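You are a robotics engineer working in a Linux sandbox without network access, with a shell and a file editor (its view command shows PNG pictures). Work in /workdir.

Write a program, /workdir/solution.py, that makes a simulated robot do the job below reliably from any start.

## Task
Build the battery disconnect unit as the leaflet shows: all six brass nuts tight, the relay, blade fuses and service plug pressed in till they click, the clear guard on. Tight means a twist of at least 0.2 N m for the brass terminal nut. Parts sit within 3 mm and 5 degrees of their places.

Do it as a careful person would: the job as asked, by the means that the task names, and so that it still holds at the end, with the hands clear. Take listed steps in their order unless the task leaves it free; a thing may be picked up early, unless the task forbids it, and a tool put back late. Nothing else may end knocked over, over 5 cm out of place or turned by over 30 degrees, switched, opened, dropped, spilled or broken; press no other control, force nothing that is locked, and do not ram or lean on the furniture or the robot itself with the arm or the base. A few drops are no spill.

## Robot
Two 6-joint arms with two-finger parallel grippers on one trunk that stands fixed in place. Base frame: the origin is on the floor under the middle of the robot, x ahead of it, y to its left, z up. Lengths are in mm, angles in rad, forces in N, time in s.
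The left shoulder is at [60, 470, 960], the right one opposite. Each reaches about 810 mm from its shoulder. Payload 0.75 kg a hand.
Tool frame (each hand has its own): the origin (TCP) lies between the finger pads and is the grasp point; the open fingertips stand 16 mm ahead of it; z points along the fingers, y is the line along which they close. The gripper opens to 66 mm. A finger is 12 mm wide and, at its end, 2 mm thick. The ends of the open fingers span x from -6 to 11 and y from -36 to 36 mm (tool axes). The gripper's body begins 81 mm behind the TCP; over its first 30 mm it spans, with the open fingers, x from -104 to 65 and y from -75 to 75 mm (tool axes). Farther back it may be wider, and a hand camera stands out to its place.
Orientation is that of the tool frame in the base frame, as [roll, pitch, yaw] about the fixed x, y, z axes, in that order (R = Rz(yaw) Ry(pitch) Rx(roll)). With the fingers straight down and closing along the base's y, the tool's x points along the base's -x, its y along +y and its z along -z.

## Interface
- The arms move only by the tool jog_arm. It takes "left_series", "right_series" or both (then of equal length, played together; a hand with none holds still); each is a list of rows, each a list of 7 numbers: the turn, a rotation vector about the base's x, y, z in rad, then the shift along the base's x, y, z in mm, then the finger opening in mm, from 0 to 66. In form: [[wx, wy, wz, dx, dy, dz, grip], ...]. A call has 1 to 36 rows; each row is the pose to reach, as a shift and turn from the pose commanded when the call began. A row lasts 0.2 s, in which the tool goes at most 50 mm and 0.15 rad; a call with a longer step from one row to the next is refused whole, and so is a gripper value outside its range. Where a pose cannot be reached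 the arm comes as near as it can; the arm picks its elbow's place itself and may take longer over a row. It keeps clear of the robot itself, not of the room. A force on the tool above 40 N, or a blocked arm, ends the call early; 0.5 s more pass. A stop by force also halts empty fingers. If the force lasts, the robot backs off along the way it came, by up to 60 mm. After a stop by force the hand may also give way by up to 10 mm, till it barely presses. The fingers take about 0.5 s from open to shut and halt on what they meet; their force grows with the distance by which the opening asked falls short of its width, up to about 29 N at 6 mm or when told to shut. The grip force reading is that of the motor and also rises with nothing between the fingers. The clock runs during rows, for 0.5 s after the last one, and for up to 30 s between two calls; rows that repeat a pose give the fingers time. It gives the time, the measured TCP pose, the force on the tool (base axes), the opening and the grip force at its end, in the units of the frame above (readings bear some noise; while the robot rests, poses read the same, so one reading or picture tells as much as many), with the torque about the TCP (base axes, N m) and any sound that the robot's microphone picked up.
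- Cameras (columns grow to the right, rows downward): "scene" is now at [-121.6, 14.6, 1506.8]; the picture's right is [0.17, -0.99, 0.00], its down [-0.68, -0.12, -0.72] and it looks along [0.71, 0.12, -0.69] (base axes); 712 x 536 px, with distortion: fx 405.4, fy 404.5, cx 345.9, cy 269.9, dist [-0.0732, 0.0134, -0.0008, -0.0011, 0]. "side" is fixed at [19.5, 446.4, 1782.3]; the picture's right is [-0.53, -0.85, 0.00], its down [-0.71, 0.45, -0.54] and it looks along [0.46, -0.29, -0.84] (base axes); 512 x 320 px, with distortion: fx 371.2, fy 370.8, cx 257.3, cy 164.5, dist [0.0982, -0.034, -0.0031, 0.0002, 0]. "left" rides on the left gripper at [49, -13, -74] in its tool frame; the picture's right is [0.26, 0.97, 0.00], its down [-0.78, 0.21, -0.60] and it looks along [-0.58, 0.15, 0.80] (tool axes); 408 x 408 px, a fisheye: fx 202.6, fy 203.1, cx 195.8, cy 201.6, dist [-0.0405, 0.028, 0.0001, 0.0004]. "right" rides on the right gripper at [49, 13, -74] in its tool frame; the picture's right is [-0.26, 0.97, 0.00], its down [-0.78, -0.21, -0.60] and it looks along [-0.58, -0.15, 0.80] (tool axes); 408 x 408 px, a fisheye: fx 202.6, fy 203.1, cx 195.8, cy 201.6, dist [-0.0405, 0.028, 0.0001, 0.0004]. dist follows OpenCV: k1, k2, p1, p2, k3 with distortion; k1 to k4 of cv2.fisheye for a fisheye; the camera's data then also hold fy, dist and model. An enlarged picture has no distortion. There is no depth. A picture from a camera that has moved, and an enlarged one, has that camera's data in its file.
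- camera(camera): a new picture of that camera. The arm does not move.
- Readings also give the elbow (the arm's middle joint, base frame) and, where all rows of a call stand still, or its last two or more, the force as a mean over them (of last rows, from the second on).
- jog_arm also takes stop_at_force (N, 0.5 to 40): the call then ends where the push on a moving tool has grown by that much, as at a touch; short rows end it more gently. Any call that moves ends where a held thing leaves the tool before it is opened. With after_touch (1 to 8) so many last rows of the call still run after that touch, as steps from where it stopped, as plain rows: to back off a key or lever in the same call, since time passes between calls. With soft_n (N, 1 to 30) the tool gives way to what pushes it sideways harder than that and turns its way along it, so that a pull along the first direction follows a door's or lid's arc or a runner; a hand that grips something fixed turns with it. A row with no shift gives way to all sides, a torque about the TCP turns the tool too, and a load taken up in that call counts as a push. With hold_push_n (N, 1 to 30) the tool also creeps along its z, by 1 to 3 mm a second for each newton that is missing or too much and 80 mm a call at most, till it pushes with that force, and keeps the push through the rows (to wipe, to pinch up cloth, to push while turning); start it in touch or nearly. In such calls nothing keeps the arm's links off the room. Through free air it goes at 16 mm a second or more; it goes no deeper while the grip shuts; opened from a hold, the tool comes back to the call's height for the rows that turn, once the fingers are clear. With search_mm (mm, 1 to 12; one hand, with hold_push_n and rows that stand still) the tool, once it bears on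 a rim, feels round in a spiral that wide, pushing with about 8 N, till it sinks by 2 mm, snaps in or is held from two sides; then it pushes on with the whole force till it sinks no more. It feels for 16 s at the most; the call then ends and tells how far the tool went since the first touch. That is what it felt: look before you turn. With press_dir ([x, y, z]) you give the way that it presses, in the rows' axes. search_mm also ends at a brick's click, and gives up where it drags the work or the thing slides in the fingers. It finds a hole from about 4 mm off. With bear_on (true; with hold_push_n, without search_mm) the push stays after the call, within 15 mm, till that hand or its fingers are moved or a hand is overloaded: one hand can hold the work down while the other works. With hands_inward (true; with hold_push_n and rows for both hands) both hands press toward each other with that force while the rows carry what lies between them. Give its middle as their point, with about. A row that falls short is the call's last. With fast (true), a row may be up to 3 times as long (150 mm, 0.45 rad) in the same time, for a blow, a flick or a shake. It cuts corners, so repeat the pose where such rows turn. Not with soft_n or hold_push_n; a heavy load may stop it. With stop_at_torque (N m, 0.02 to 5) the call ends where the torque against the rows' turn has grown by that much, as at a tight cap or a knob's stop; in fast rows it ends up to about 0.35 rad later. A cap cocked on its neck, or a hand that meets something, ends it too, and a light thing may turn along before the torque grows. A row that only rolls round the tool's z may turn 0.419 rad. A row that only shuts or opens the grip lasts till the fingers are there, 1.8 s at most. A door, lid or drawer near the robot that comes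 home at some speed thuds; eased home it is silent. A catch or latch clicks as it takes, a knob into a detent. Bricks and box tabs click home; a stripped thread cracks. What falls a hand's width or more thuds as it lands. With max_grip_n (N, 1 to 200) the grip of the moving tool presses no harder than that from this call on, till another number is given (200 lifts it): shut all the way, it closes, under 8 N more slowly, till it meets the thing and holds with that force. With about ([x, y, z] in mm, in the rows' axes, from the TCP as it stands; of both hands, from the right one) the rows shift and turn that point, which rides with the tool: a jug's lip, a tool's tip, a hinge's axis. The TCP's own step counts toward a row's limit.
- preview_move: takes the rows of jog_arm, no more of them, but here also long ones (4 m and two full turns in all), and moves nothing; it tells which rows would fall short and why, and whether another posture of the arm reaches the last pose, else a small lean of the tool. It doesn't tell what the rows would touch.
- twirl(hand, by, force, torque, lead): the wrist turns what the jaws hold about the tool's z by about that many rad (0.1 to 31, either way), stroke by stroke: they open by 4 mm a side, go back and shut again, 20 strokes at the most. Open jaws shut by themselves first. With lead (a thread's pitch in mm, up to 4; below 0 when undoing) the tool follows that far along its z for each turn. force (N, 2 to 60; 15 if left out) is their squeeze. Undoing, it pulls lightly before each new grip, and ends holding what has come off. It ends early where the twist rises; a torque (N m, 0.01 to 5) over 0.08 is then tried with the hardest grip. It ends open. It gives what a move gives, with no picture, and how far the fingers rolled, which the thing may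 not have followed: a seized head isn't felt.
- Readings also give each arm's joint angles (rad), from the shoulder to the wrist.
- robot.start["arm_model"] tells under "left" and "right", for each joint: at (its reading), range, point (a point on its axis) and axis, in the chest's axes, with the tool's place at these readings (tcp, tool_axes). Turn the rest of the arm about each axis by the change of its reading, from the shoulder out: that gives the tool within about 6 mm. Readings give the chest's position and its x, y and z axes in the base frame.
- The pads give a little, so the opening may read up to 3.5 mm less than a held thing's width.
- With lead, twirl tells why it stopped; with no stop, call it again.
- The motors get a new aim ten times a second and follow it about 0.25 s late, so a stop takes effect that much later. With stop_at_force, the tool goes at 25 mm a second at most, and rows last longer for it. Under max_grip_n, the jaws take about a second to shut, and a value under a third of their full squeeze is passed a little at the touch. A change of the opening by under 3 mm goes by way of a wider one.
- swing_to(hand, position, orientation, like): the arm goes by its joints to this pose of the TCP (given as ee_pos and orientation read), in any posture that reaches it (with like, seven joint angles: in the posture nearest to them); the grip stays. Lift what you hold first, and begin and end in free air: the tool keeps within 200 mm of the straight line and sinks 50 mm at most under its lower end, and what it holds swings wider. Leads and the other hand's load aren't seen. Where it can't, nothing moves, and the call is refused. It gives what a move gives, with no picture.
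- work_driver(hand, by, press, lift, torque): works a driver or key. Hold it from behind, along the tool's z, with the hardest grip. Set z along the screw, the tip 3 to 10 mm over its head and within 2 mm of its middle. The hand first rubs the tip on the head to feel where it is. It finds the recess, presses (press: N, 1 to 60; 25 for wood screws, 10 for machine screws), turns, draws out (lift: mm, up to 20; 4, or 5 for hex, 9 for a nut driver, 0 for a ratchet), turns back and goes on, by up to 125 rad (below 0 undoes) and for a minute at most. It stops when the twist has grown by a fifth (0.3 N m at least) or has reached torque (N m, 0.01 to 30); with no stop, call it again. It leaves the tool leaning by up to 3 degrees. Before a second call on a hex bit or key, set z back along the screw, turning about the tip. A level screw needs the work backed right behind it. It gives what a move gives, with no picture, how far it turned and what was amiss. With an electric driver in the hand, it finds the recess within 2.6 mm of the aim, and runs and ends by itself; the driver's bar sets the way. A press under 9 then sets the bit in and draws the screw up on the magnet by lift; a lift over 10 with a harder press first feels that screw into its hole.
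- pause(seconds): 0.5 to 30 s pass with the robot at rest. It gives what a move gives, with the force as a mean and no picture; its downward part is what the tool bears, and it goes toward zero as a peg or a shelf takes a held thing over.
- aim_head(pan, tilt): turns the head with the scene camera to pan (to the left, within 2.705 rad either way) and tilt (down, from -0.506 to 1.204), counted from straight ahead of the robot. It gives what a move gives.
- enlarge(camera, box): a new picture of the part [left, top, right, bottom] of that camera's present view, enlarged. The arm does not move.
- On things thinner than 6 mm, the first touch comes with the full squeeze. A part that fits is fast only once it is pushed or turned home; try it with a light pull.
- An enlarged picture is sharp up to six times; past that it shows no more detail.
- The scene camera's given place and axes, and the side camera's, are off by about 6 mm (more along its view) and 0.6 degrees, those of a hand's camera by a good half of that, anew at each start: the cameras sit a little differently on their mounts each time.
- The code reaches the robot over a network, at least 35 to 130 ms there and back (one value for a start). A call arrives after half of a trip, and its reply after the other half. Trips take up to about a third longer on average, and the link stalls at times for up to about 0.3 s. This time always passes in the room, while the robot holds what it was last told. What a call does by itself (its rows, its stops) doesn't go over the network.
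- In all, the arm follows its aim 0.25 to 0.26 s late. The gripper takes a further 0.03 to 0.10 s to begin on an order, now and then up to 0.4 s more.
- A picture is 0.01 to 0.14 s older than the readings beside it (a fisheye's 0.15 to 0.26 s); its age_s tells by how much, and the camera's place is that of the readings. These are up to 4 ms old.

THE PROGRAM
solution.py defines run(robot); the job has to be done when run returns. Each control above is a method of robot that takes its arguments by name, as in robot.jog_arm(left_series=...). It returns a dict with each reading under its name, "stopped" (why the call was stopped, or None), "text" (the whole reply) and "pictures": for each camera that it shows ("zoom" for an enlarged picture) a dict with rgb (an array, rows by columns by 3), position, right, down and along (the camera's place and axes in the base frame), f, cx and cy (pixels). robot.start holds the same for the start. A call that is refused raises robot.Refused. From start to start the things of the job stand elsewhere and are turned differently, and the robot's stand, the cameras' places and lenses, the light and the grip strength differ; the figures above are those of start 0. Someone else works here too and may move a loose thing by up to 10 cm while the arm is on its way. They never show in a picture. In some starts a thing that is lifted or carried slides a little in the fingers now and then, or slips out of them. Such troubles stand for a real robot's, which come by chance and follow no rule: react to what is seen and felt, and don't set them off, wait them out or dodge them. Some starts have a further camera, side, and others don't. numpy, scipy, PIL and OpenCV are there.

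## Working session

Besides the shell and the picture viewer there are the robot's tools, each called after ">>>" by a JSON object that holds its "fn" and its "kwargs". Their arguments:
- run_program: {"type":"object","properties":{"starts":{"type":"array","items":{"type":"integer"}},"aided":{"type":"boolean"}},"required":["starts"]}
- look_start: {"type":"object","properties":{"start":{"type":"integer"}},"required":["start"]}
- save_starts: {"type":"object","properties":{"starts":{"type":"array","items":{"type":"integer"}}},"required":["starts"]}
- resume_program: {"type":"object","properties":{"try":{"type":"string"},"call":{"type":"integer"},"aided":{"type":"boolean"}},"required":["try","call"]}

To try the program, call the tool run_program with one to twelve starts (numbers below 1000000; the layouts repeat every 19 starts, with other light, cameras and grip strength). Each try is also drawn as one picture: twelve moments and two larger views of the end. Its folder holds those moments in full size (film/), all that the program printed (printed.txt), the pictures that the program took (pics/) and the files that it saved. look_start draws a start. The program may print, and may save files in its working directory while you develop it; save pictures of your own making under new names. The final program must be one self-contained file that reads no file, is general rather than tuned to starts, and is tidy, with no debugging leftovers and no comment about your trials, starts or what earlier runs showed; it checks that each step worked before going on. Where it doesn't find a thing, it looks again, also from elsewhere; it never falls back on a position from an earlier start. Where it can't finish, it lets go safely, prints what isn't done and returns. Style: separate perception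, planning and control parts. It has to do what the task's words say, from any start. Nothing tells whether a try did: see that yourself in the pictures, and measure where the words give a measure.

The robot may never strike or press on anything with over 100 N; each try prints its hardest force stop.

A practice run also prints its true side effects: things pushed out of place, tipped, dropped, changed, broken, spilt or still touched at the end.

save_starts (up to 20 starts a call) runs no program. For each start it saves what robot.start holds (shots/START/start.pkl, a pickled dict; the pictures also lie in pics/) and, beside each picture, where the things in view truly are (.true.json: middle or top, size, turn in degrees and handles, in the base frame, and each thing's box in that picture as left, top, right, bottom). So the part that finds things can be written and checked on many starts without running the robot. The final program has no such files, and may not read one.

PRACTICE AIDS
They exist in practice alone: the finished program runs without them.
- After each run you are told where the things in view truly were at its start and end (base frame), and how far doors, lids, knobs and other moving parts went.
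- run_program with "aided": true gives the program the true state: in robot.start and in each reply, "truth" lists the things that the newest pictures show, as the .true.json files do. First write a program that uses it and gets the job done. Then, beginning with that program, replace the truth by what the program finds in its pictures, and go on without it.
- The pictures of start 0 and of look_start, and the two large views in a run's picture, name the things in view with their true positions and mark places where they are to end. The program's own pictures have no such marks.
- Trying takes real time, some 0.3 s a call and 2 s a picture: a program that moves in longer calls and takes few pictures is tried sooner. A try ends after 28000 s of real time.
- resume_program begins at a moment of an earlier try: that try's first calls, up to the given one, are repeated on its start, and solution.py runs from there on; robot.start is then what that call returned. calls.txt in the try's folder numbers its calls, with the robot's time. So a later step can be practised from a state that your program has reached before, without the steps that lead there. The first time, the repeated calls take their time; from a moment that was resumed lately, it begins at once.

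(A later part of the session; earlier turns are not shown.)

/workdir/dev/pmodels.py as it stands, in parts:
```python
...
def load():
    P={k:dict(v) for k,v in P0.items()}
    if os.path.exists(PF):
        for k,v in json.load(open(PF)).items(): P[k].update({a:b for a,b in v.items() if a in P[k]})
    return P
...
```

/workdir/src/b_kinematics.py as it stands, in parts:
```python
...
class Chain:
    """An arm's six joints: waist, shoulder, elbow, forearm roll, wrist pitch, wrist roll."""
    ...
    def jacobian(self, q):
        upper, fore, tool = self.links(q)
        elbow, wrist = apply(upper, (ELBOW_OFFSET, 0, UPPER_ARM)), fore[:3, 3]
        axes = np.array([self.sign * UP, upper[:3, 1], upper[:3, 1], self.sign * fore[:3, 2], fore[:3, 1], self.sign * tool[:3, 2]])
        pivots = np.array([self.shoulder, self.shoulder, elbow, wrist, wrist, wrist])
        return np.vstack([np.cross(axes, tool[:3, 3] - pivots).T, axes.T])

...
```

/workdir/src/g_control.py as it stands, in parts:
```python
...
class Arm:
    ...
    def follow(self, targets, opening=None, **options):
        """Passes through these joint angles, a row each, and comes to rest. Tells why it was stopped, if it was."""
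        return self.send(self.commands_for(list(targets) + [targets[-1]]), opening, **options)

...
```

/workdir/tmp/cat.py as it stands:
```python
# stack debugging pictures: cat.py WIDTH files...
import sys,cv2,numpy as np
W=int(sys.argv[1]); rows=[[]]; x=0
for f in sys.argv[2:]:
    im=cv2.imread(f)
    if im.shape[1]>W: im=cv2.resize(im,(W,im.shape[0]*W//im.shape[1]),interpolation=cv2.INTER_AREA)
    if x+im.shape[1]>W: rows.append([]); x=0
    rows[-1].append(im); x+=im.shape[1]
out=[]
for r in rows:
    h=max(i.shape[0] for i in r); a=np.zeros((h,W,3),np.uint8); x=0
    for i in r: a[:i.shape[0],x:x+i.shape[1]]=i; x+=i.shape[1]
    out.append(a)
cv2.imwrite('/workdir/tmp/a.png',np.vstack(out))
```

```bash
cd /workdir; cat > tmp/w1.py <<'EOF'
from rig import *
L=[e for f in sys.argv[1:] for e in pickle.load(open(f,'rb'))]
ch={s:Chain(s) for s in SIDES}
for e in L:
    if e['stop']: continue
    c=ch[e['side']]; J=c.jacobian(e['q']); r=e['target']-e['q']; g=J.T@np.r_[0,0,1,0,0,0]/Arm.STIFFNESS
    d=J@r
    print(e['call'],e['side'][0],'%-10s'%e['held'],'%-22s'%' '.join(e['who'][:2]),'q',e['q'][1:3],'way',e['way'][1:3],'cmd-q',(1e3*(e['command']-e['q']))[1:5].round(0),'r',(1e3*r)[1:5].round(0),'dz %.1f  w %.1f'%(d[2],d[2]/(J@g)[2]),'Fz %.1f'%e['force'][2])
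EOF
./py tmp/w1.py runs/032_start1/log.pkl
```

```text
169 r None       glide travel           q [1.   0.91] way [ 1. -1.] cmd-q [ -8. -18.  -3.  -3.] r [-1. -3. -3.  0.] dz 1.9  w 0.6 Fz 4.4
171 r None       glide take             q [1.14 0.73] way [ 1. -1.] cmd-q [ -9. -12.  -5.  -1.] r [-1.  3. -6.  2.] dz 0.2  w 0.1 Fz 5.6
172 r None       settle take            q [1.13 0.75] way [-1.  1.] cmd-q [-48. -11.  -5.   4.] r [  6. -11.  -5.   2.] dz 0.2  w 0.1 Fz -8.1
173 r None       settle take            q [1.14 0.73] way [ 1. -1.] cmd-q [ -5. -18.  -2.   0.] r [ 3. -3. -2. -2.] dz -0.5  w -0.2 Fz 5.5
174 r None       settle take            q [1.14 0.73] way [ 1. -1.] cmd-q [ -7. -14.  -3.  -5.] r [ 1.  0. -2. -1.] dz -0.3  w -0.1 Fz 4.2
176 r contactor  glide back_off         q [1.1  0.73] way [-1. -1.] cmd-q [-68. -16.  -5.   0.] r [-11.  -0.  -5.  -2.] dz 7.7  w 2.3 Fz -12.9
182 r contactor  _bend_elbow glide      q [0.84 0.73] way [-1. -1.] cmd-q [-66.   0.  -9.  -4.] r [-11.  16.  -8.  -6.] dz 2.1  w 0.7 Fz -3.5
183 r contactor  _bend_elbow glide      q [0.86 1.09] way [1. 1.] cmd-q [-15. -14.  -4.   3.] r [ -5. -13.  -3.   8.] dz 7.4  w 2.5 Fz 2.0
205 r contactor  glide travel           q [1.05 0.88] way [ 1. -1.] cmd-q [-14. -19.  18.  -2.] r [-3. -4. 16.  1.] dz 5.3  w 1.8 Fz 2.0
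208 r contactor  glide aim              q [1.08 0.86] way [ 1. -1.] cmd-q [-16. -12.  14.  -4.] r [-6.  4. 12. -1.] dz 4.1  w 1.4 Fz 2.9
209 r contactor  glide back_off         q [1.04 0.86] way [-1.  1.] cmd-q [-71.   8.  12.  -1.] r [-15.   9.  11.  -4.] dz 7.7  w 2.7 Fz -12.3
211 r contactor  glide travel           q [0.83 1.39] way [1. 1.] cmd-q [-13.   1.  21.  -3.] r [-5.  2. 19.  0.] dz 4.6  w 1.8 Fz 2.1
214 r contactor  glide set_down         q [0.88 1.37] way [ 1. -1.] cmd-q [-9. -6. 14. -7.] r [-0.  9. 12. -4.] dz -1.3  w -0.5 Fz 8.3
216 r None       glide back_off         q [0.8  1.45] way [-1.  1.] cmd-q [-53.   1.  -6.   3.] r [-6.  0. -6.  0.] dz 2.7  w 1.1 Fz -9.6
219 r None       glide travel           q [-0.35  2.06] way [-1.  1.] cmd-q [-17.  -6.  -3.   6.] r [10. -6. -3.  3.] dz -0.7  w -0.9 Fz 2.6
233 r None       glide travel           q [0.75 1.36] way [ 1. -1.] cmd-q [ -4. -25.  -1.   5.] r [  1. -11.  -0.   9.] dz 2.4  w 0.8 Fz 4.7
235 r None       glide take             q [0.89 1.22] way [ 1. -1.] cmd-q [ -1. -28.   3.   9.] r [  5. -14.   3.   7.] dz 1.0  w 0.3 Fz 3.5
236 r None       settle take            q [0.89 1.2 ] way [ 1. -1.] cmd-q [ -5. -18.  -7.   2.] r [ 1. -4. -7.  1.] dz 1.0  w 0.3 Fz 3.7
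238 r contactor  glide back_off         q [0.85 1.19] way [-1. -1.] cmd-q [-65. -16.  -2.   0.] r [-12.  -0.  -2.  -1.] dz 8.2  w 2.5 Fz -12.5
242 r contactor  glide travel           q [0.87 1.11] way [ 1. -1.] cmd-q [-22.  -2.  20. -17.] r [-13.  13.  19. -13.] dz 5.3  w 1.8 Fz 1.9
245 r contactor  glide aim              q [0.9  1.11] way [ 1. -1.] cmd-q [-21. -11.   9.  -2.] r [-11.   5.   7.   2.] dz 5.8  w 2.0 Fz 2.2
246 r contactor  glide back_off         q [0.86 1.09] way [-1. -1.] cmd-q [-63. -16.   6.   1.] r [-9. -1.  6. -1.] dz 6.1  w 2.1 Fz -12.9
247 r contactor  glide travel           q [0.5  1.93] way [1. 1.] cmd-q [-2.  1.  8. -1.] r [ 2. -0.  7.  1.] dz -0.1  w -0.2 Fz 3.7
250 r contactor  glide set_down         q [0.57 1.92] way [ 1. -1.] cmd-q [ -0. -14.   7.  -0.] r [ 4. -2.  6.  1.] dz -0.7  w -0.8 Fz 5.5
252 r None       glide back_off         q [0.52 1.85] way [-1. -1.] cmd-q [-41.  -7.   1.   6.] r [-1.  5.  2.  2.] dz 0.0  w 0.0 Fz -9.9
255 r None       glide travel           q [-0.35  2.06] way [-1.  1.] cmd-q [-20.   1.   0.   4.] r [8. 1. 1. 1.] dz -2.1  w -2.7 Fz 2.7
269 r None       glide travel           q [0.59 1.59] way [ 1. -1.] cmd-q [ -9.  -5.   6. -13.] r [-4.  8.  6. -9.] dz 0.4  w 0.1 Fz 3.6
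272 r None       glide take             q [0.71 1.51] way [ 1. -1.] cmd-q [ -5. -17.  -9.  -5.] r [ -0.  -3. -10.  -1.] dz 1.0  w 0.4 Fz 6.5
273 r None       settle take            q [0.71 1.5 ] way [ 1. -1.] cmd-q [ -6. -16.  -0.  -1.] r [-1. -2.  0.  3.] dz 1.2  w 0.5 Fz 4.5
275 r contactor  glide back_off         q [0.67 1.49] way [-1. -1.] cmd-q [-61. -15.  10.   0.] r [-13.   0.  10.  -1.] dz 7.5  w 2.8 Fz -13.4
278 r contactor  glide travel           q [0.82 1.16] way [1. 1.] cmd-q [-17.   2.   4.  -8.] r [-7.  4.  3. -4.] dz 3.6  w 1.2 Fz 2.6
281 r contactor  glide aim              q [0.82 1.19] way [1. 1.] cmd-q [-15.  -5.   4.  -5.] r [-5. -4.  3. -0.] dz 4.7  w 1.6 Fz 2.6
282 r contactor  glide back_off         q [0.79 1.18] way [-1. -1.] cmd-q [-61. -25.   3.  10.] r [-9. -9.  3.  8.] dz 8.2  w 2.7 Fz -13.0
283 r contactor  glide travel           q [0.74 1.37] way [1. 1.] cmd-q [-15.   2.   4. -10.] r [-7.  3.  3. -6.] dz 3.3  w 1.2 Fz 2.4
286 r contactor  glide set_down         q [0.78 1.36] way [1. 1.] cmd-q [ -5.  -1.   7. -12.] r [ 4. -0.  7. -8.] dz -1.6  w -0.6 Fz 7.7
288 r None       glide back_off         q [0.67 1.44] way [-1.  1.] cmd-q [-47.   1.  -2.   6.] r [-1.  0. -1.  4.] dz 0.2  w 0.1 Fz -7.6
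291 r None       glide travel           q [-0.35  2.05] way [-1.  1.] cmd-q [-23.   6.  -3.   7.] r [ 4.  6. -2.  4.] dz -2.9  w -3.6 Fz 2.0
305 r None       glide travel           q [0.65 1.47] way [ 1. -1.] cmd-q [ -8. -15.  12.  -2.] r [-2. -1. 11.  2.] dz 2.3  w 0.9 Fz 3.5
308 r None       glide take             q [0.77 1.38] way [ 1. -1.] cmd-q [ -5. -16.   6.  -4.] r [ 0. -2.  6. -0.] dz 0.8  w 0.3 Fz 5.4
310 r contactor  glide back_off         q [0.73 1.36] way [-1. -1.] cmd-q [-65. -10.   6.  -2.] r [-14.   6.   7.  -4.] dz 7.1  w 2.6 Fz -13.9
314 r contactor  glide travel           q [0.63 1.27] way [ 1. -1.] cmd-q [-29. -10.   6.  -1.] r [ 180. -125.   44.  -41.] dz -56.0  w -19.2 Fz -5.9
316 r None       glide back_off         q [0.52 1.33] way [-1.  1.] cmd-q [-43.  -6.   5.   7.] r [ 3. -6.  5.  5.] dz 0.3  w 0.1 Fz -1.5
317 r None       glide travel           q [-0.35  2.05] way [-1.  1.] cmd-q [-20.   4.   2.  -2.] r [ 7.  4.  2. -5.] dz -3.1  w -3.9 Fz 1.5
```

```bash
cd /workdir; awk '/== guard/{p=1} p' runs/031_start5/printed.txt | cut -c1-150 | head -44; echo; awk '/== relay/{p=1} p' runs/031_start2/printed.txt | cut -c1-150 | head -42; grep -h '   ! ' runs/031*/printed.txt | awk '{print $4}' | sort | uniq -c
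```

```text
[501 812s c59 f95] == guard
   chassis q 0.56 [ 0.01  0.   -0.  ]
[502 812s c59 f96] plan 3.1 (True, 'left')
Trouble: the guard is not where it was.
[506 823s c59 f97] trouble
   chassis q 0.57 [-0.   -0.01  0.  ]
   shows nut 0.45
   shows nut 0.37
   chassis q 0.57 [-0.  0. -0.]
[522 832s c61 f100] plan 3.4 (True, 'left')
[525 839s c61 f101] take guard left off 0.7 0.2 tilt 38 up 0.0
   at grasp [ 0.76 -0.46  0.22  0.02  0.02 -0.1 ] width 17.6 16 33.2
   held q 0.51 [-0.53  0.08 -0.35 -0.02 -0.23 -0.12]
   held q 0.46 [-1.   -0.28  0.49  0.04 -0.74 -0.16]
Trouble: the left hand did not get to where it was sent.
[537 858s c62 f103] trouble
   held q 0.47 [ 0.34  0.2   0.2  -0.11  0.12  0.05]
   left q 0.44 [-0.14 -0.97  0.46 -0.21 -0.09  0.03]
   chassis q 0.57 [ 0. -0.  0.]
   shows nut 0.45
   shows nut 0.37
   chassis q 0.57 [-0.01  0.   -0.  ]
[561 880s c65 f108] plan 6.9 (False, 'left')
[564 886s c65 f109] take guard left off 0.6 0.1 tilt 0 up 0.0
   at grasp [-0.44 -0.43  0.19 -0.01 -0.08 -0.05] width 17.6 16 33.1
   held q 0.47 [ 0.04 -0.25 -0.41  0.1   0.03 -0.09]
   held q 0.46 [-0.01 -0.06 -0.01  0.07 -0.02 -0.01]
   left q 0.44 [-0.16 -0.22  0.24 -0.04 -0.15  0.02]
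[577 898s c66 f112] plan 6.9 (False, 'left')
[580 901s c66 f113] take guard left off 0.4 0.1 tilt 0 up 0.0
   at grasp [-0.01  0.05  0.59  0.03  0.01 -0.1 ] width 17.8 16 32.9
   held q 0.48 [-0.02  0.06 -0.3  -0.03 -0.   -0.12]
   held q 0.48 [ 0.    0.02  0.05 -0.03  0.    0.05]
   left q 0.44 [ 0.15 -0.69 -0.25 -0.27 -0.21 -0.01]
[595 915s c67 f116] plan 6.9 (False, 'left')
[598 916s c67 f117] take guard left off 0.4 0.1 tilt 0 up 0.0
   at grasp [ 0.41  0.19 -0.6  -0.06 -0.34 -0.  ] width 17.8 16 32.7
   held q 0.48 [-0.81  0.06 -1.03 -0.04 -0.16 -0.1 ]
   held q 0.48 [-0.01 -0.01  0.03  0.01  0.    0.02]
   left q 0.45 [-0.03 -0.17  0.25 -0.   -0.08  0.  ]
[611 929s c68 f120] plan 6.9 (False, 'left')
[614 931s c68 f121] take guard left off 0.4 0.1 tilt 0 up 0.0
   at grasp [-0.1   0.27  0.17  0.1  -0.43 -0.16] width 17.4 16 32.7
   held q 0.48 [-0.61  0.07 -0.34 -0.08 -0.19 -0.17]

[309 430s c48 f49] == relay
   chassis q 0.56 [ 0.01 -0.03 -0.02]
[310 430s c48 f50] plan 0.4 (True, 'right')
[313 440s c48 f51] take relay right off 0.7 0.9 tilt 16 up 0.0
   at grasp [ 0.05  0.15  0.21 -0.01 -0.22 -0.18] width 26.9 27.7 29.4
   held q 0.66 [-2.09  0.47 -0.3  -1.12 -4.49 -0.61]
   held q 0.80 [2.72 0.04 0.53 0.02 4.29 0.33]
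   aim [ 0.36  0.14  0.12 -0.19  0.74  0.34] [ 0.04  0.16 -0.39]
   enter 0 10.8 [-1.55  0.79 10.91  0.13  0.17  0.12] [-3.3 -5.7 10.3]
   enter 1 10.8 [-2.37  2.52 10.92  0.24  0.56 -0.22] [ 2.4  3.9 10.7]
   enter 2 10.8 [-2.67  1.26 10.81  0.35  0.51  0.03] [ 5.6  8.3 11.5]
   enter 3 10.8 [-0.56  2.32 11.01  0.24  0.41  0.07] [-2.4 -4.5  9.7]
   enter 4 10.8 [-3.57  0.91 10.91  0.3   0.39 -0.11] [ 1.8  2.1 11. ]
   enter 5 10.8 [-1.5   1.36 10.69  0.3   0.39 -0.06] [ 5.8 10.3 10.9]
   held q 0.79 [-0.09 -0.34 -0.35  0.77 -0.2  -0.06]
   aim [ 0.04  0.23  0.06 -1.25  0.66 -0.08] [-0.09  0.22 -0.32]
   enter 0 10.8 [-2.66  1.8  10.98  0.43  0.45 -0.14] [ 2.9  4.8 10.6]
   enter 1 10.8 [-2.55  1.06 11.12  0.21  0.57 -0.14] [ 1.6  2.6 10.3]
   enter 2 10.8 [-2.5   1.23 11.09  0.43  0.68 -0.1 ] [ 3.9  6.1 11. ]
   enter 3 10.8 [-0.95  2.94 11.09  0.32  0.47 -0.  ] [-2.6 -4.4  9.2]
   enter 4 10.8 [-3.66  1.98 11.28  0.43  0.45 -0.2 ] [ 3.2  3.1 10. ]
   enter 5 10.8 [-0.95 -0.02 11.12  0.15  0.3   0.28] [ 0.4  0.1 10.2]
   held q 0.79 [-0.71 -0.31 -0.38  0.56 -1.15  0.32]
   aim [ 0.33  0.34  0.13 -0.32  0.34  0.05] [ 0.07  0.15 -0.47]
   enter 0 10.8 [-2.43  1.3  10.89  0.16  0.67  0.15] [ 1.5  4.  10.2]
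   enter 1 10.8 [-1.54  2.75 10.91  0.34  0.37 -0.12] [-0.7 -0.3 10.4]
   enter 2 10.8 [-0.61  0.77 11.02  0.23  0.26  0.14] [-1.8 -4.3  9.7]
   enter 3 10.8 [-1.69  1.42 10.84  0.33  0.5   0.21] [-1.4 -1.7 10.7]
   enter 4 10.8 [-3.66  2.27 10.96  0.33  0.55  0.11] [ 5.2  7.5 11. ]
   enter 5 10.8 [-0.86  0.05 10.83  0.17  0.37  0.03] [ 0.5  0.8 10.1]
Trouble: the relay did not go in.
[352 507s c49 f58] trouble
   held q 0.59 [-2.77 -0.18 -0.68  0.38 -4.33 -0.24]
   left q 0.76 [ 1.67  1.63  0.78 -0.15 -0.24 -0.34]
   chassis q 0.56 [-0.04  0.1  -0.  ]
   shows green blade fuse 0.43
   chassis q 0.56 [ 0.04 -0.08  0.01]
[383 525s c52 f63] plan 0.5 (True, 'right')
[386 531s c52 f64] take relay right off 1.6 89.9 tilt 15 up 0.0
[386 531s c52 f64] plan 1.1 (True, 'right')
[389 536s c52 f65] take relay right off 1.7 0.6 tilt 23 up 0.0
   at grasp [-0.24 -0.32 -0.14 -0.15 -0.04  0.05] width 27.0 27.7 29.6
      5 None
     27 snap
```

```bash
cd /workdir; cat src/e_search.py
```

```text
from c_fitting import *  # build: drop
from d_models import *  # build: drop
from scipy import ndimage  # build: import

# ----------------------------------------------------------------------------
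# Perception: seeking things by their colours
# ----------------------------------------------------------------------------

# Colours as they compare with the bench's: lightness (log), hue (degrees from orange toward green) and saturation.
TINTS = {
    "bench": ((-0.7, 0.15), None, (0, 0.04)), "mat": ((-1.1, -0.3), None, (0, 0.06)),
    "black": ((-3.0, -1.0), None, (0, 0.2)), "slate": ((-1.6, -0.4), None, (0, 0.25)),
    "steel": ((-1.0, 0.5), (170, 270), (0.03, 0.16)), "white": ((-0.9, 0.6), (-15, 15), (0.08, 0.18)),
    "cream": ((-0.7, 0.6), (0, 16), (0.16, 0.3)), "brass": ((-1.5, 0.5), (12, 18), (0.55, 2.0)),
    "yellow": ((-1.1, 0.4), (18, 25), (0.9, 2.4)), "copper": ((-1.3, 0.1), (-6, 0), (0.65, 1.15)),
    "orange": ((-1.3, 0.2), (-2, 7), (1.15, 2.6)), "red": ((-1.8, -0.1), (-34, -22), (0.8, 2.0)),
    "green": ((-1.4, 0.2), (95, 120), (0.4, 1.2)), "blue": ((-1.5, 0.2), (175, 195), (0.5, 1.5)),
}


def outside(values, bounds):
    return np.maximum(0, np.maximum(bounds[0] - values, values - bounds[1]))


class Colouring:
    """How much each place of a picture looks like each material, on a grid with about a millimetre between its cells."""

    def __init__(self, picture, bench_z):
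        self.picture = picture
        ray = picture.rays(picture.size / 2)[0]
        distance = (picture.pose[2, 3] - bench_z) / max(-ray[2], 0.35) * max(ray @ picture.pose[:3, 2], 0.5)
        self.stride = max(1, round(picture.focal[0] / distance))
        self.cell = self.stride * distance / picture.focal[0]
        self.pixels = np.stack(np.meshgrid(*(np.arange(0, n, self.stride, np.float32) for n in picture.size)), -1)
        colours = picture.sample(self.pixels, max(2, self.stride))
        self.valid = (colours.sum(-1) > 0) & picture.contains(self.pixels, 1)
        self.logs, self.glare = np.log(colours + 12), colours[..., :2].min(-1) > 228
        self.rays = np.vstack([picture.rays(row).astype(np.float32) for row in self.pixels])
        self.claimed = np.zeros(self.valid.shape, bool)
        self.light = self.hue = self.saturation = None
        self._likeness = {}

    def level(self, z, every=1):
        """Where the cells lie if they are at the height z."""
        rays, eye = self.rays.reshape(*self.valid.shape, 3)[::every, ::every], self.picture.pose[:3, 3].astype(np.float32)
        return eye + rays * np.float32(z - eye[2]) / np.minimum(rays[..., 2:], -1e-3)

    def balance(self, bench):
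        """Takes the colours relative to the bench's, given as logs."""
        r, g, b = np.moveaxis(self.logs - bench.astype(np.float32), -1, 0)
        self.light = (r + g + b) / 3
        self.hue, self.saturation = np.degrees(np.arctan2(g - (r + b) / 2, r - b)), np.hypot(r - b, g - (r + b) / 2)
        self._likeness = {}

    def like(self, name):
        if name not in self._likeness:
            light, hue, saturation = TINTS[name]
            miss = (outside(self.light, light) / 0.15) ** 2 + (outside(self.saturation, saturation) / (0.02 + 0.1 * self.saturation)) ** 2
            if hue:
                turn = outside(np.abs((self.hue - np.mean(hue) + 180) % 360 - 180), (0, np.ptp(hue) / 2))
                miss += (np.radians(turn) * self.saturation / (0.025 + 0.025 * self.saturation)) ** 2
            if name in ("brass", "white"):
                miss = np.where(self.glare & ((self.saturation > 0.1) | (name == "white")), np.minimum(miss, 1.0), miss)
            self._likeness[name] = (np.exp(-0.5 * miss) * self.valid).astype(np.float32)
        return self._likeness[name]

    def evidence(self, material, window):
        """From -1 to 1: how much the cells speak for this material rather than for the bench or a mat."""
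        name = list(COLOURS)[material]
        plain = np.maximum(self.like("bench")[window], self.like("mat")[window])
        if name not in TINTS:
            return np.zeros_like(plain)
        like = self.like(name)[window]
        weight = 0.5 if name in ("black", "steel", "slate") else 1.0
        value = weight * (like - plain * (1 - 0.5 * like) - 0.35 * (1 - like) * (1 - plain))
        return np.where(self.claimed[window] | ~self.valid[window], np.float32(-0.1), value)

    def covered(self, body):
        return np.isfinite(body.cast(self.picture.pose[:3, 3], self.rays)[0]).reshape(self.claimed.shape)

    def claim(self, body):
        """Sets aside the cells that a known thing accounts for."""
        far, piece = body.cast(self.picture.pose[:3, 3], self.rays)
        material = np.where(np.isfinite(far), body.shape.material.astype(np.int8)[piece], -1).reshape(self.claimed.shape)
        for m in np.unique(material[material >= 0]):
            name = list(COLOURS)[m]
            if name in TINTS and name != "mat":
                near = cv2.dilate((material == m).astype(np.uint8), np.ones((5, 5))) > 0
                self.claimed |= near & ((self.like(name) > 0.1) | (self.saturation < 0.3) & (material == m))

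    def seeds(self, kind, region, most):
        """The pixels round which the kind's marks show best."""
        score = region.astype(np.float32)
        for name, radius in kind.marks:
            blur, mask = radius / self.cell, self.like(name) * ~self.claimed
            coarse = cv2.resize(mask, None, fx=1 / 3, fy=1 / 3, interpolation=cv2.INTER_AREA)
            share = cv2.resize(cv2.GaussianBlur(coarse, (0, 0), blur / 3), mask.shape[::-1])
            score *= share * (share > 0.12) if name == kind.marks[0][0] else np.minimum(1, share * radius / 1.5)
        peaks = np.argwhere((score == ndimage.maximum_filter(score, int(2 * kind.marks[0][1] / self.cell) | 1)) & (score > 0.04))
        return [self.pixels[v, u].astype(float) for v, u in peaks[np.argsort(-score[tuple(peaks.T)])][:most]]


class Looks:
    """How a kind looks from all round: for each direction, points on what shows of it, their materials and the area it covers."""

    POINTS = 150
    _known = {}

    def __init__(self, kind):
        self.shape, n = kind.plain, 140
        height, turn = 1 - (2 * np.arange(n) + 1) / n, np.arange(n) * 2.39996
        self.directions = np.c_[np.sqrt(1 - height ** 2) * np.cos(turn), np.sqrt(1 - height ** 2) * np.sin(turn), height]
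        self.points, self.materials = np.zeros((n, self.POINTS, 3), np.float32), np.zeros((n, self.POINTS), int)
        self.areas, self.anchors = np.zeros(n), np.zeros((n, 3))
        self.anchor_material = MATERIAL[kind.marks[0][0]]

    @classmethod
    def of(cls, kind):
        if kind not in cls._known:
            cls._known[kind] = cls(kind)
        return cls._known[kind]

    def nearest(self, directions):
        index = (directions @ self.directions.T).argmax(1)
        for k in np.unique(index[self.areas[index] == 0]):
            self._draw(k)
        return index

    def _draw(self, k):
        shape, direction = self.shape, self.directions[k]
        across = rotation_between(UP, direction)[:, :2] @ rot_z(0.4)[:2, :2]
        grid, cell = np.linspace(-shape.radius, shape.radius, int(np.clip(shape.radius, 36, 130)), retstep=True)
        eye = shape.middle + 1200 * direction
        rays = unit(shape.middle + np.stack(np.meshgrid(grid, grid), -1).reshape(-1, 2) @ across.T - eye)
        far, piece = shape.cast(eye, rays)
        hit = np.flatnonzero(np.isfinite(far))
        points, materials = eye + rays[hit] * far[hit, None], shape.material[piece[hit]]
        anchor = materials == self.anchor_material
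        some = np.linspace(0, len(hit) - 1, self.POINTS).astype(int)
        self.points[k], self.materials[k], self.areas[k] = points[some], materials[some], len(hit) * cell ** 2
        self.anchors[k] = points[anchor].mean(0) if anchor.any() else shape.middle


class Search:
    """The poses of one kind that best account for the colours round a seed."""

    def __init__(self, colouring, kind, seed, floor_z):
        self.colouring, self.kind, self.looks, self.floor_z = colouring, kind, Looks.of(kind), floor_z
        self.eye, self.ray = colouring.picture.pose[:3, 3], colouring.picture.rays(seed)[0]
        self.random = np.random.default_rng(0)
        reach = int((2 if kind is CHASSIS else 1.3) * kind.shape.radius / colouring.cell) + 15
        self.corner = np.maximum(0, (seed / colouring.stride).astype(int) - reach)
        window = tuple(slice(c, c + 2 * reach + 1) for c in self.corner[::-1])
        materials = np.unique(kind.plain.material)
        self.layer = np.searchsorted(materials, np.arange(len(COLOURS)))
        self.evidence = [colouring.evidence(m, window) for m in materials]
        self._blur(0.6)

    def _blur(self, mm):
        maps = [cv2.GaussianBlur(e, (0, 0), max(0.5, mm / self.colouring.cell)) for e in self.evidence]
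        self.maps = np.pad(maps, ((0, 0), (1, 1), (1, 1)), constant_values=-0.2)

    def _judge(self, R, aims):
        """For rotations, with the anchor on the rays aims: the positions, the mean evidence and the area."""
        index = self.looks.nearest(-np.einsum("nij,ni->nj", R, aims))
        anchors = np.einsum("nij,nj->ni", R, self.looks.anchors[index])
        height = self.floor_z - (R[:, 2] @ self.kind.shape.hull.T).min(1) + anchors[:, 2]
        positions = self.eye + aims * ((height - self.eye[2]) / np.minimum(aims[:, 2], -0.1))[:, None] - anchors
        pixels = self.colouring.picture.project(self.looks.points[index] @ R.transpose(0, 2, 1) + positions[:, None])
        cells = np.clip(np.rint(pixels / self.colouring.stride - self.corner + 1).astype(int), 0, np.array(self.maps.shape[:0:-1]) - 1)
        return positions, self.maps[self.layer[self.looks.materials[index]], cells[..., 1], cells[..., 0]].mean(1), self.looks.areas[index]

    def _distinct(self, R, worth, count, angle):
        chosen, open_ = [], np.argsort(-worth)
        while len(open_) and len(chosen) < count:
            chosen.append(open_[0])
            alike = np.einsum("nij,sij->ns", R[open_], R[open_[0]] @ self.kind.turns).max(1)
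            open_ = open_[alike < 1 + 2 * math.cos(angle)]
        return np.array(chosen)

    def _worth(self, R, aims):
        positions, mean, area = self._judge(R, aims)
        steady = np.exp(-(1 - np.abs(R[:, 2]).max(1)) / 0.01)
        return positions, mean, area * (mean + 0.02 * steady)

    def run(self, count=4):
        """A few distinct poses, each with its mean evidence, the best first."""
        yaws = np.array([rot_z(a) for a in np.arange(0, 360, 4 if self.kind.level else 12) * DEG])
        R = yaws
        if not self.kind.level:
            sides = [rot_x(k * math.pi / 2) for k in range(4)] + [rot_y(k * math.pi / 2) for k in (-1, 1)]
            R = np.vstack([yaws @ side for side in sides] + [Rotation.random(400, random_state=0).as_matrix()])
        aims = np.tile(self.ray, (len(R), 1))
        distance = (self.floor_z - self.eye[2]) / min(self.ray[2], -0.1)
        free = np.array([0, 0, 0.3]) if self.kind.level else np.ones(3)
        rounds = ((16, 0.2, 0.18 * self.kind.shape.radius, 3.0), (12, 0.15, 3.0, 2.0), (10, 0.1, 1.5, 1.2), (8, 0.06, 1.0, 0.8), (6, 0.04, 0.6, 0.6))
        self._blur(3.0)
        positions, mean, worth = self._worth(R, aims)
        for kept, turn, slide, blur in rounds:
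            best = np.repeat(self._distinct(R, worth, kept, 0.4), 28)
            size = self.random.random((len(best), 1)) * 1.3 * (np.arange(len(best)) % 28 > 0)[:, None]
            R = Rotation.from_rotvec(turn * free * size * self.random.standard_normal((len(best), 3))).as_matrix() @ R[best]
            aims = unit(aims[best] + slide / distance * size * self.random.standard_normal((len(best), 3)))
            self._blur(blur)
            positions, mean, worth = self._worth(R, aims)
            if kept == 12 and mean.max() < 0.15:
                self._blur(0.6)
                return []
        best = self._distinct(R, worth, count, 0.4)
        return [(make_pose(R[k], positions[k]), mean[k]) for k in best if worth[k] > 0.6 * worth[best[0]] > 0]

    def mean_evidence(self, T):
        index = self.looks.nearest(unit(apply(inverse(T), self.eye))[None])[0]
        cells = self.colouring.picture.project(apply(T, self.looks.points[index])) / self.colouring.stride - self.corner + 1
        cells = np.clip(np.rint(cells).astype(int), 0, np.array(self.maps.shape[:0:-1]) - 1)
        return float(self.maps[self.layer[self.looks.materials[index]], cells[:, 1], cells[:, 0]].mean()), self.looks.areas[index]
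```

```bash
cd /workdir; ./py tmp/cat.py 1440 runs/031_start1/f14[56]_*.jpg runs/031_start5/f097_*.jpg runs/031_start2/f05[3-5]_*.jpg
```

```text
(no output)
```

View /workdir/tmp/a.png

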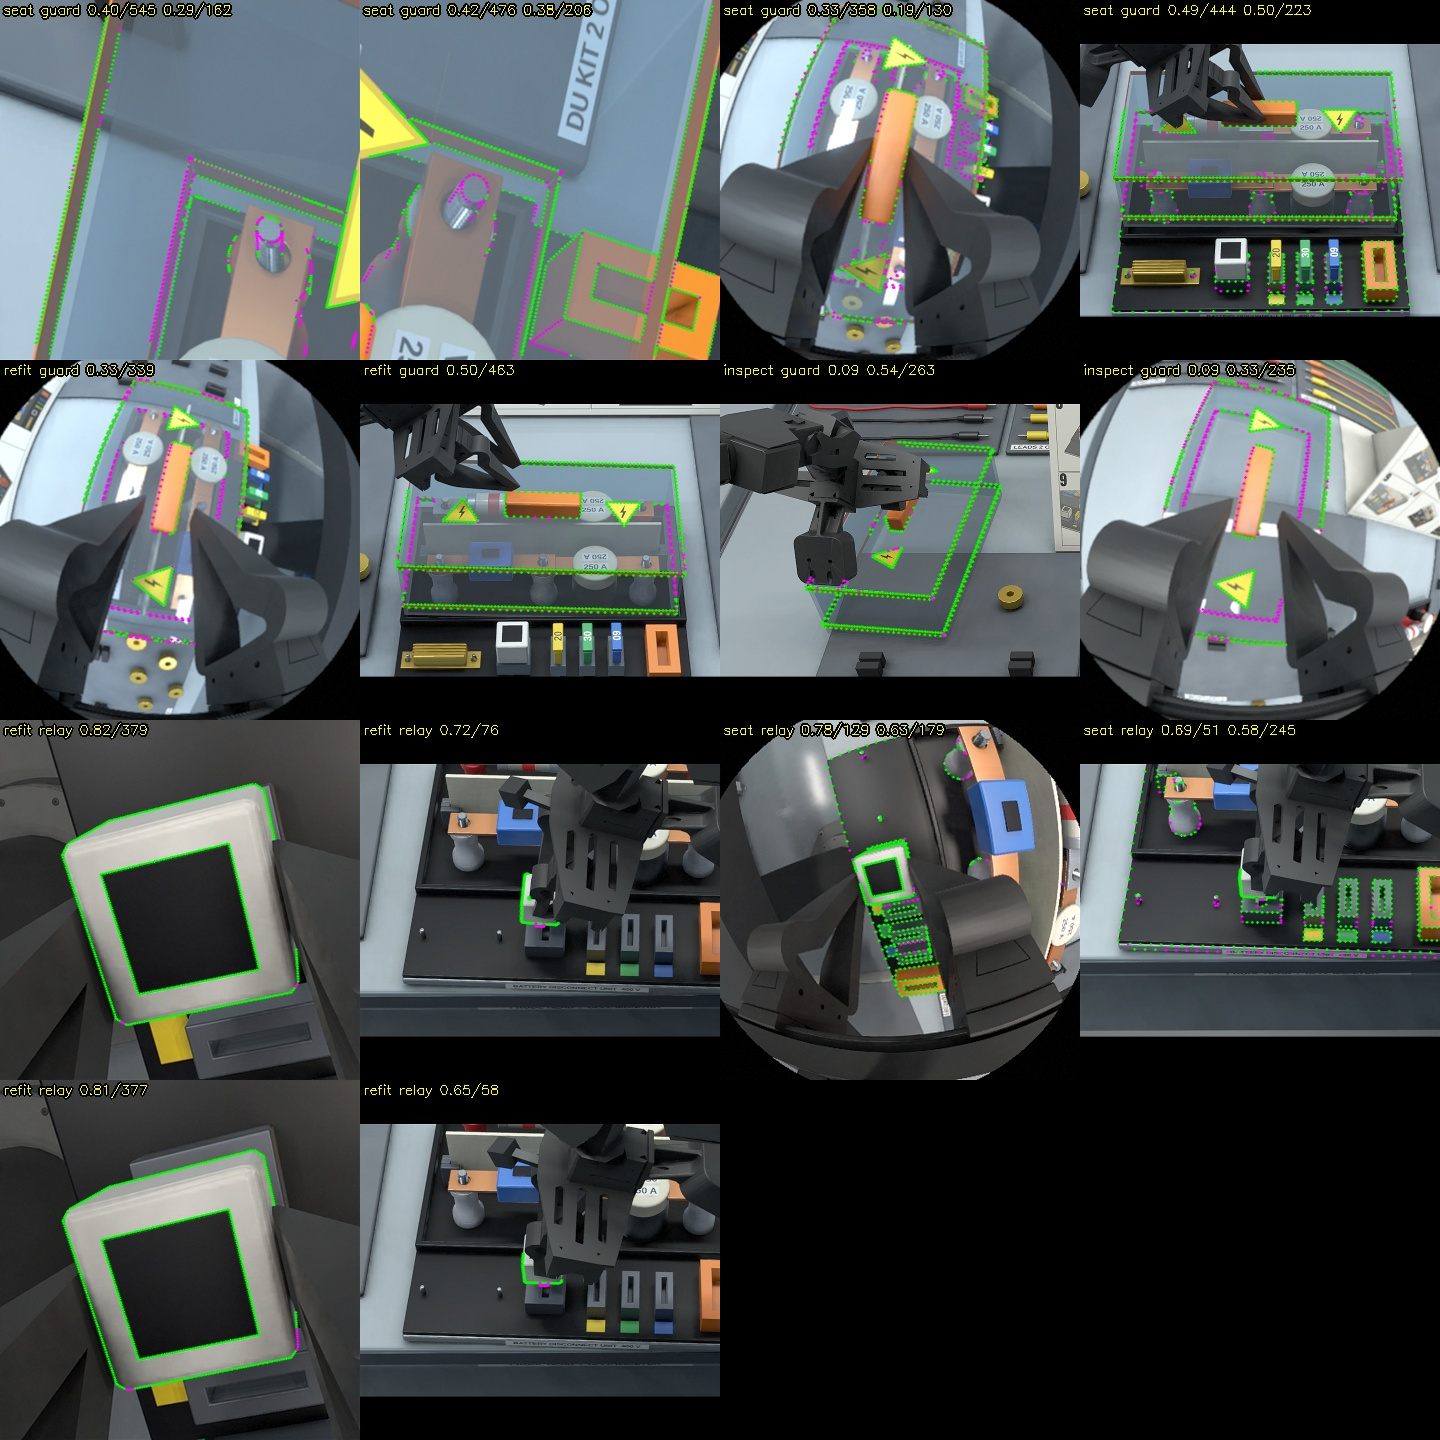

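```bash
cd /workdir
cat src/c_fitting.py; grep -i relay tmp/all_truth.txt | head -2 | cut -c1-300
```

```text
from a_geometry import *  # build: drop

# ----------------------------------------------------------------------------
# Perception: fitting shapes to the edges in pictures
# ----------------------------------------------------------------------------

LOG_COLOURS = np.log(np.array(list(COLOURS.values()), float) + 12)
PROFILE = 12    # an edge is sought this many steps to either side
PEAKS = 4       # candidates kept for each edge point


class Picture:
    """A picture with its lens. Its camera rides on a frame, at the pose 'mount' in it."""

    def __init__(self, shot, frame=None, mount=None):
        self.rgb = np.asarray(shot["rgb"])
        self.size = np.array(self.rgb.shape[1::-1])
        self.focal = np.array([shot["f"], shot.get("fy", shot["f"])], float)
        self.centre = np.array([shot["cx"], shot["cy"]], float) - 0.5
        self.model = shot.get("model")
        self.dist = np.asarray(shot.get("dist", np.zeros(5)), float)
        self.frame = frame or Frame(self.stated_pose(shot))
        self.mount = np.eye(4) if mount is None else mount
        self._blurred = {}

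    @staticmethod
    def stated_pose(shot):
        u, _, v = np.linalg.svd(np.array([shot["right"], shot["down"], shot["along"]], float).T)
        return make_pose(u @ v, shot["position"])

    @property
    def pose(self):
        return self.frame.pose @ self.mount

    def project(self, points):
        """Pixels of points in the base frame."""
        p = apply(inverse(self.pose), points)
        if self.model == "fisheye":
            r = np.maximum(np.hypot(p[..., 0], p[..., 1]), 1e-9)
            a = np.arctan2(r, p[..., 2])
            xy = p[..., :2] * (a * np.polyval(np.r_[self.dist[::-1], 1], a * a) / r)[..., None]
        else:
            xy = p[..., :2] / np.maximum(p[..., 2:], 1.0)
            if self.model:
                k1, k2, p1, p2, k3 = self.dist
                x, y = xy[..., 0], xy[..., 1]
                r2 = np.minimum(x * x + y * y, 2.0)
                k = 1 + r2 * (k1 + r2 * (k2 + r2 * k3))
                xy = np.stack([x * k + 2 * p1 * x * y + p2 * (r2 + 2 * x * x), y * k + p1 * (r2 + 2 * y * y) + 2 * p2 * x * y], -1)
        return xy * self.focal + self.centre

    def rays(self, pixels):
        """Directions, in the base frame, of the rays through pixels."""
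        xy = (np.asarray(pixels, float).reshape(-1, 2) - self.centre) / self.focal
        if self.model == "fisheye":
            r = np.maximum(np.linalg.norm(xy, axis=1), 1e-9)
            a = r
            for _ in range(6):
                a = r / np.polyval(np.r_[self.dist[::-1], 1], a * a)
            d = np.c_[xy * (np.sin(a) / r)[:, None], np.cos(a)]
        else:
            if self.model:
                xy = cv2.undistortPoints(xy[:, None], np.eye(3), self.dist)[:, 0]
            d = unit(np.c_[xy, np.ones(len(xy))])
        return d @ self.pose[:3, :3].T

    def on_level(self, pixels, z):
        """Where the rays through pixels meet the height z."""
        d, origin = self.rays(pixels), self.pose[:3, 3]
        return origin + d * ((z - origin[2]) / np.minimum(d[:, 2], -1e-3))[:, None]

    def contains(self, pixels, margin=0.0):
        inside = ((pixels > margin) & (pixels < self.size - 1 - margin)).all(-1)
        if self.model == "fisheye":
            inside &= np.linalg.norm((pixels - self.centre) / self.focal, axis=-1) < 0.95
        return inside

    def sample(self, pixels, step=1):
        """Colours at pixels (rows x columns x 2), smoothed to suit samples that lie step apart."""
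        if step not in self._blurred:
            self._blurred[step] = cv2.GaussianBlur(self.rgb, (0, 0), 0.5 * step) if step > 1 else self.rgb
        return cv2.remap(self._blurred[step], pixels.astype(np.float32), None, cv2.INTER_LINEAR,
                         borderMode=cv2.BORDER_REPLICATE).astype(np.float32)


class Edges:
    """Points on the visible edges of one body in one picture, and the picture's edges near each."""

    def __init__(self, picture, body, scene, step, most=400):
        self.picture, self.body, self.step = picture, body, step
        self._choose(scene, most)
        self.count = len(self.local)
        if self.count:
            self._search()

    def _choose(self, scene, most):
        picture, shape, T = self.picture, self.body.shape, self.body.pose
        eye = picture.pose[:3, 3]
        ends = shape.points[shape.edge_ends]
        sight = unit(apply(inverse(T), eye) - ends.mean(1))
        facing = np.einsum("ekj,ej->ek", shape.edge_normals, sight)
        edge = np.flatnonzero(((facing[:, 0] > 0) != (facing[:, 1] > 0)) | (shape.edge_sharp & (facing.max(1) > 0.05)))
        # Long edges are cut up, so that only what lies in the picture uses up samples.
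        cuts = np.ceil(np.linalg.norm(ends[edge, 1] - ends[edge, 0], axis=1) / 12).astype(int)
        start = (np.arange(cuts.sum()) - np.repeat(np.cumsum(cuts) - cuts, cuts)) / np.repeat(cuts, cuts)
        edge, width = np.repeat(edge, cuts), 1 / np.repeat(cuts, cuts)
        way = ends[edge, 1] - ends[edge, 0]
        a = picture.project(apply(T, ends[edge, 0] + way * start[:, None]))
        b = picture.project(apply(T, ends[edge, 0] + way * (start + width)[:, None]))
        length = np.linalg.norm(b - a, axis=1) * picture.contains((a + b) / 2)
        length *= np.where(width < 0.2, 0.5, 1.0)
        total = np.cumsum(length)
        count = int(min(1.5 * most, total[-1] / (2.5 * self.step))) if len(total) else 0
        self.local = np.zeros((0, 3))
        if count < 1:
            return
        at = (np.arange(count) + 0.5) * total[-1] / count
        k = np.searchsorted(total, at)
        share = start[k] + width[k] * (1 - (total[k] - at) / length[k])
        edge, tangent = edge[k], unit(b[k] - a[k])
        local = ends[edge, 0] + way[k] * share[:, None]
        pixels = picture.project(apply(T, local))
        normal = np.c_[-tangent[:, 1], tangent[:, 0]]
        lifted = apply(T, local + 0.15 * unit(shape.edge_normals[edge].sum(1))) - eye
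        beside = np.vstack([pixels - 1.5 * self.step * normal, pixels + 1.5 * self.step * normal])
        far, material, _ = cast_rays(scene, eye, np.vstack([unit(lifted), picture.rays(beside)]))
        distance = np.linalg.norm(lifted, axis=1)
        sides = material[count:].reshape(2, count)
        keep = (far[:count] > distance - 0.3) & picture.contains(pixels, 4 * self.step)
        keep &= (sides != MATERIAL["black"]).any(0)
        keep &= ~((sides == MATERIAL["finger"]) & (far[count:].reshape(2, count) < distance)).any(0)
        self.edge, self.share, self.local = edge[keep], share[keep], local[keep]
        self.pixels, self.normal, self.sides = pixels[keep], normal[keep], sides[:, keep]
        self.noise = np.hypot(0.35 * self.step, 0.12 * picture.focal[0] / distance[keep])

    def _search(self):
        reach = PROFILE + 3
        line = self.pixels[:, None] + np.arange(-reach, reach + 1)[None, :, None] * self.step * self.normal[:, None]
        along = (self.normal[:, ::-1] * (1, -1) * self.step)[:, None]
        colour = sum(self.picture.sample(line + k * along, self.step) for k in (-1, 0, 1)) / 3
        slope = np.linalg.norm(colour[:, 2:] - colour[:, :-2], axis=2)
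        before, here, after = slope[:, 1:-3], slope[:, 2:-2], slope[:, 3:-1]
        logs = np.log(colour + 12)
        change = (logs[:, 4:-2] + logs[:, 5:-1] - logs[:, 2:-4] - logs[:, 1:-5]) / 2
        seen_light = change.mean(2)
        seen_hue = change - seen_light[..., None]
        wanted = LOG_COLOURS[self.sides[1]] - LOG_COLOURS[self.sides[0]]
        light = wanted.mean(1)
        hue = wanted - light[:, None]
        light = np.sign(light) * np.clip(np.abs(light) - 0.45, 0, 0.6)
        size = np.hypot(light, np.linalg.norm(hue, axis=1))
        known = (size > 0.2) & (self.sides != MATERIAL["hole"]).all(0)
        signed = (seen_light * light[:, None] + np.einsum("npk,nk->np", seen_hue, hue)) / np.maximum(size, 1e-6)[:, None]
        strength = np.maximum(np.where(known[:, None], signed, np.linalg.norm(change, axis=2) * 0.6) - 0.03, 0)
        self.worth = np.where(known, 1.0, 0.5)
        score = strength / (strength + 0.15) * here / (here + 6) * ((here > before) & (here >= after))
        score *= self.picture.contains(line[:, 3:-3], 2)
        best = np.argsort(-score, axis=1)[:, :PEAKS]
        fine = 0.5 * (after - before) / np.maximum(2 * here - before - after, 1e-6)
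        self.offsets = (best - PROFILE + np.clip(np.take_along_axis(fine, best, 1), -0.5, 0.5)) * self.step
        self.scores = np.take_along_axis(score, best, 1)

    def moved(self):
        """How far each point has gone along its normal since it was chosen, in pixels."""
        return ((self.picture.project(apply(self.body.pose, self.local)) - self.pixels) * self.normal).sum(1)

    def gradients(self):
        """The points in the base frame, and the pixels that each goes along its normal for each mm."""
        points = apply(self.body.pose, self.local)
        pixels = self.picture.project(points[None] + 0.1 * np.vstack([np.zeros(3), np.eye(3)])[:, None])
        return points, (((pixels[1:] - pixels[0]) * self.normal).sum(2) / 0.1).T

    def match(self, moved, width):
        """For each point, the miss to its likeliest candidate, and how well that one fits (0 to 1)."""
        miss = self.offsets - moved[:, None]
        fit = self.scores * np.exp(-0.5 * (miss / (width * self.noise[:, None])) ** 2)
        best = fit.argmax(1)[:, None]
        return np.take_along_axis(miss, best, 1)[:, 0], np.take_along_axis(fit, best, 1)[:, 0]

    def support(self):
        """The worth of the points that lie on an edge of the picture, and the worth of all of them."""
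        if not self.count:
            return 0.0, 0.0
        return float(self.match(self.moved(), 2.0)[1] @ self.worth), float(self.worth.sum())


class Fit:
    """Moves the free frames (bodies, cameras) till the bodies' edges lie on those of the pictures."""

    SHARE = 0.25    # neighbouring edge points err alike, so each counts as a part of a measurement

    def __init__(self, pairs, free, scene, most=400):
        """pairs: (picture, body); scene: the bodies that may hide edges, or a function that gives them for a picture."""
        self.pairs, self.free, self.most = pairs, free, most
        self.scene = scene if callable(scene) else lambda picture: scene
        self.edges = []
        self.prior = np.zeros((6 * len(free),) * 2)
        for k, frame in enumerate(free):
            self.prior[6 * k:6 * k + 6, 6 * k:6 * k + 6] = frame.weight

    def run(self, steps=(2, 1), search=False, at=None):
        """steps: how coarsely each round looks, in pixels, or in mm at the point 'at'."""
        for k, step in enumerate(steps):
            pixels = {p: step if at is None else max(1, round(step * p.focal[0] / norm(at - p.pose[:3, 3]))) for p, _ in self.pairs}
            self.edges = [e for e in (Edges(p, b, self.scene(p), pixels[p], self.most) for p, b in self.pairs) if e.count]
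            if not self.edges:
                break
            searched = search and k == 0
            if searched:
                self._search()
            self._descend((5, 3, 2) if searched else (12, 8, 5, 3, 2) if k == 0 else (6, 4, 2.5, 2))
        return self

    def quality(self, body=None, picture=None):
        """The share of edge points that were found, and how many there are."""
        chosen = [e.support() for e in self.edges if body in (None, e.body) and picture in (None, e.picture)]
        found, total = np.sum(chosen, 0) if chosen else (0, 0)
        return found / max(total, 1e-6), total

    def _jacobian(self, edges):
        points, g = edges.gradients()
        J = np.zeros((edges.count, len(self.prior)))
        for k, frame in enumerate(self.free):
            sign = (frame is edges.body) - (frame is edges.picture.frame)
            if sign:
                J[:, 6 * k:6 * k + 6] = sign * np.c_[g, np.cross(points - frame.pose[:3, 3], g)]
        return J

    def _strain(self):
        return np.concatenate([difference(f.belief, f.pose) for f in self.free])

    def _move(self, step):
        for k, frame in enumerate(self.free):
            frame.pose = nudge(frame.pose, step[6 * k:6 * k + 6])

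    def _search(self, tries=500):
        """Draws poses from the belief, and narrows down on those under which most edges are found."""
        random = np.random.default_rng(0)
        J = np.vstack([self._jacobian(e) / e.step for e in self.edges])
        offsets = np.vstack([e.offsets / e.step for e in self.edges])
        scores = np.vstack([e.scores * e.worth[:, None] for e in self.edges])
        some = np.linspace(0, len(J) - 1, min(len(J), 250)).astype(int)
        J, offsets, scores = J[some], offsets[some], scores[some]
        grid = np.arange(-2 * PROFILE - 4, 2 * PROFILE + 5) / 2
        root = np.linalg.cholesky(np.linalg.inv(self.prior))
        strain, parents = self._strain(), np.zeros((1, len(root)))
        for spread, width in ((1.0, 2.0), (0.5, 1.5), (0.25, 1.0), (0.12, 0.8)):
            table = (scores[:, None] * np.exp(-0.5 * ((offsets[:, None] - grid[None, :, None]) / width) ** 2)).max(2)
            steps = parents[random.integers(len(parents), size=tries)] + spread * random.standard_normal((tries, len(root))) @ root.T
            steps = np.vstack([parents, steps])
            cell = np.clip(np.rint(2 * (steps @ J.T - grid[0])).astype(int), 0, len(grid) - 1)
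            merit = table[np.arange(len(J)), cell].mean(1) - 0.003 * (((steps - strain) @ self.prior) * (steps - strain)).sum(1)
            parents = steps[np.argsort(-merit)[:12]]
        self._move(parents[0])

    def _descend(self, widths):
        jacobians = [self._jacobian(e) for e in self.edges]
        moved = [e.moved() for e in self.edges]
        strain, step = self._strain(), np.zeros(len(self.prior))
        for width in np.repeat(widths, 2):
            H, b = self.prior.copy(), self.prior @ (strain - step)
            for edges, J, start in zip(self.edges, jacobians, moved):
                miss, fit = edges.match(start + J @ step, width)
                w = self.SHARE * edges.worth * fit / (edges.noise * max(1, width / 3)) ** 2
                H += (J * w[:, None]).T @ J
                b += J.T @ (w * miss)
            step += np.linalg.solve(H, b)
        self._move(step)
        covariance = np.linalg.inv(H)
        for k, frame in enumerate(self.free):
            frame.covariance = covariance[6 * k:6 * k + 6, 6 * k:6 * k + 6]
   precharge relay [764.0, -340.0, 758.0] [28.0, 28.0, 37.0] -170.0 0 [740.0, 777.0] 
   precharge relay [363.0, -357.0, 758.0] [28.0, 28.0, 37.0] 112.0 0 [740.0, 777.0] 
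```

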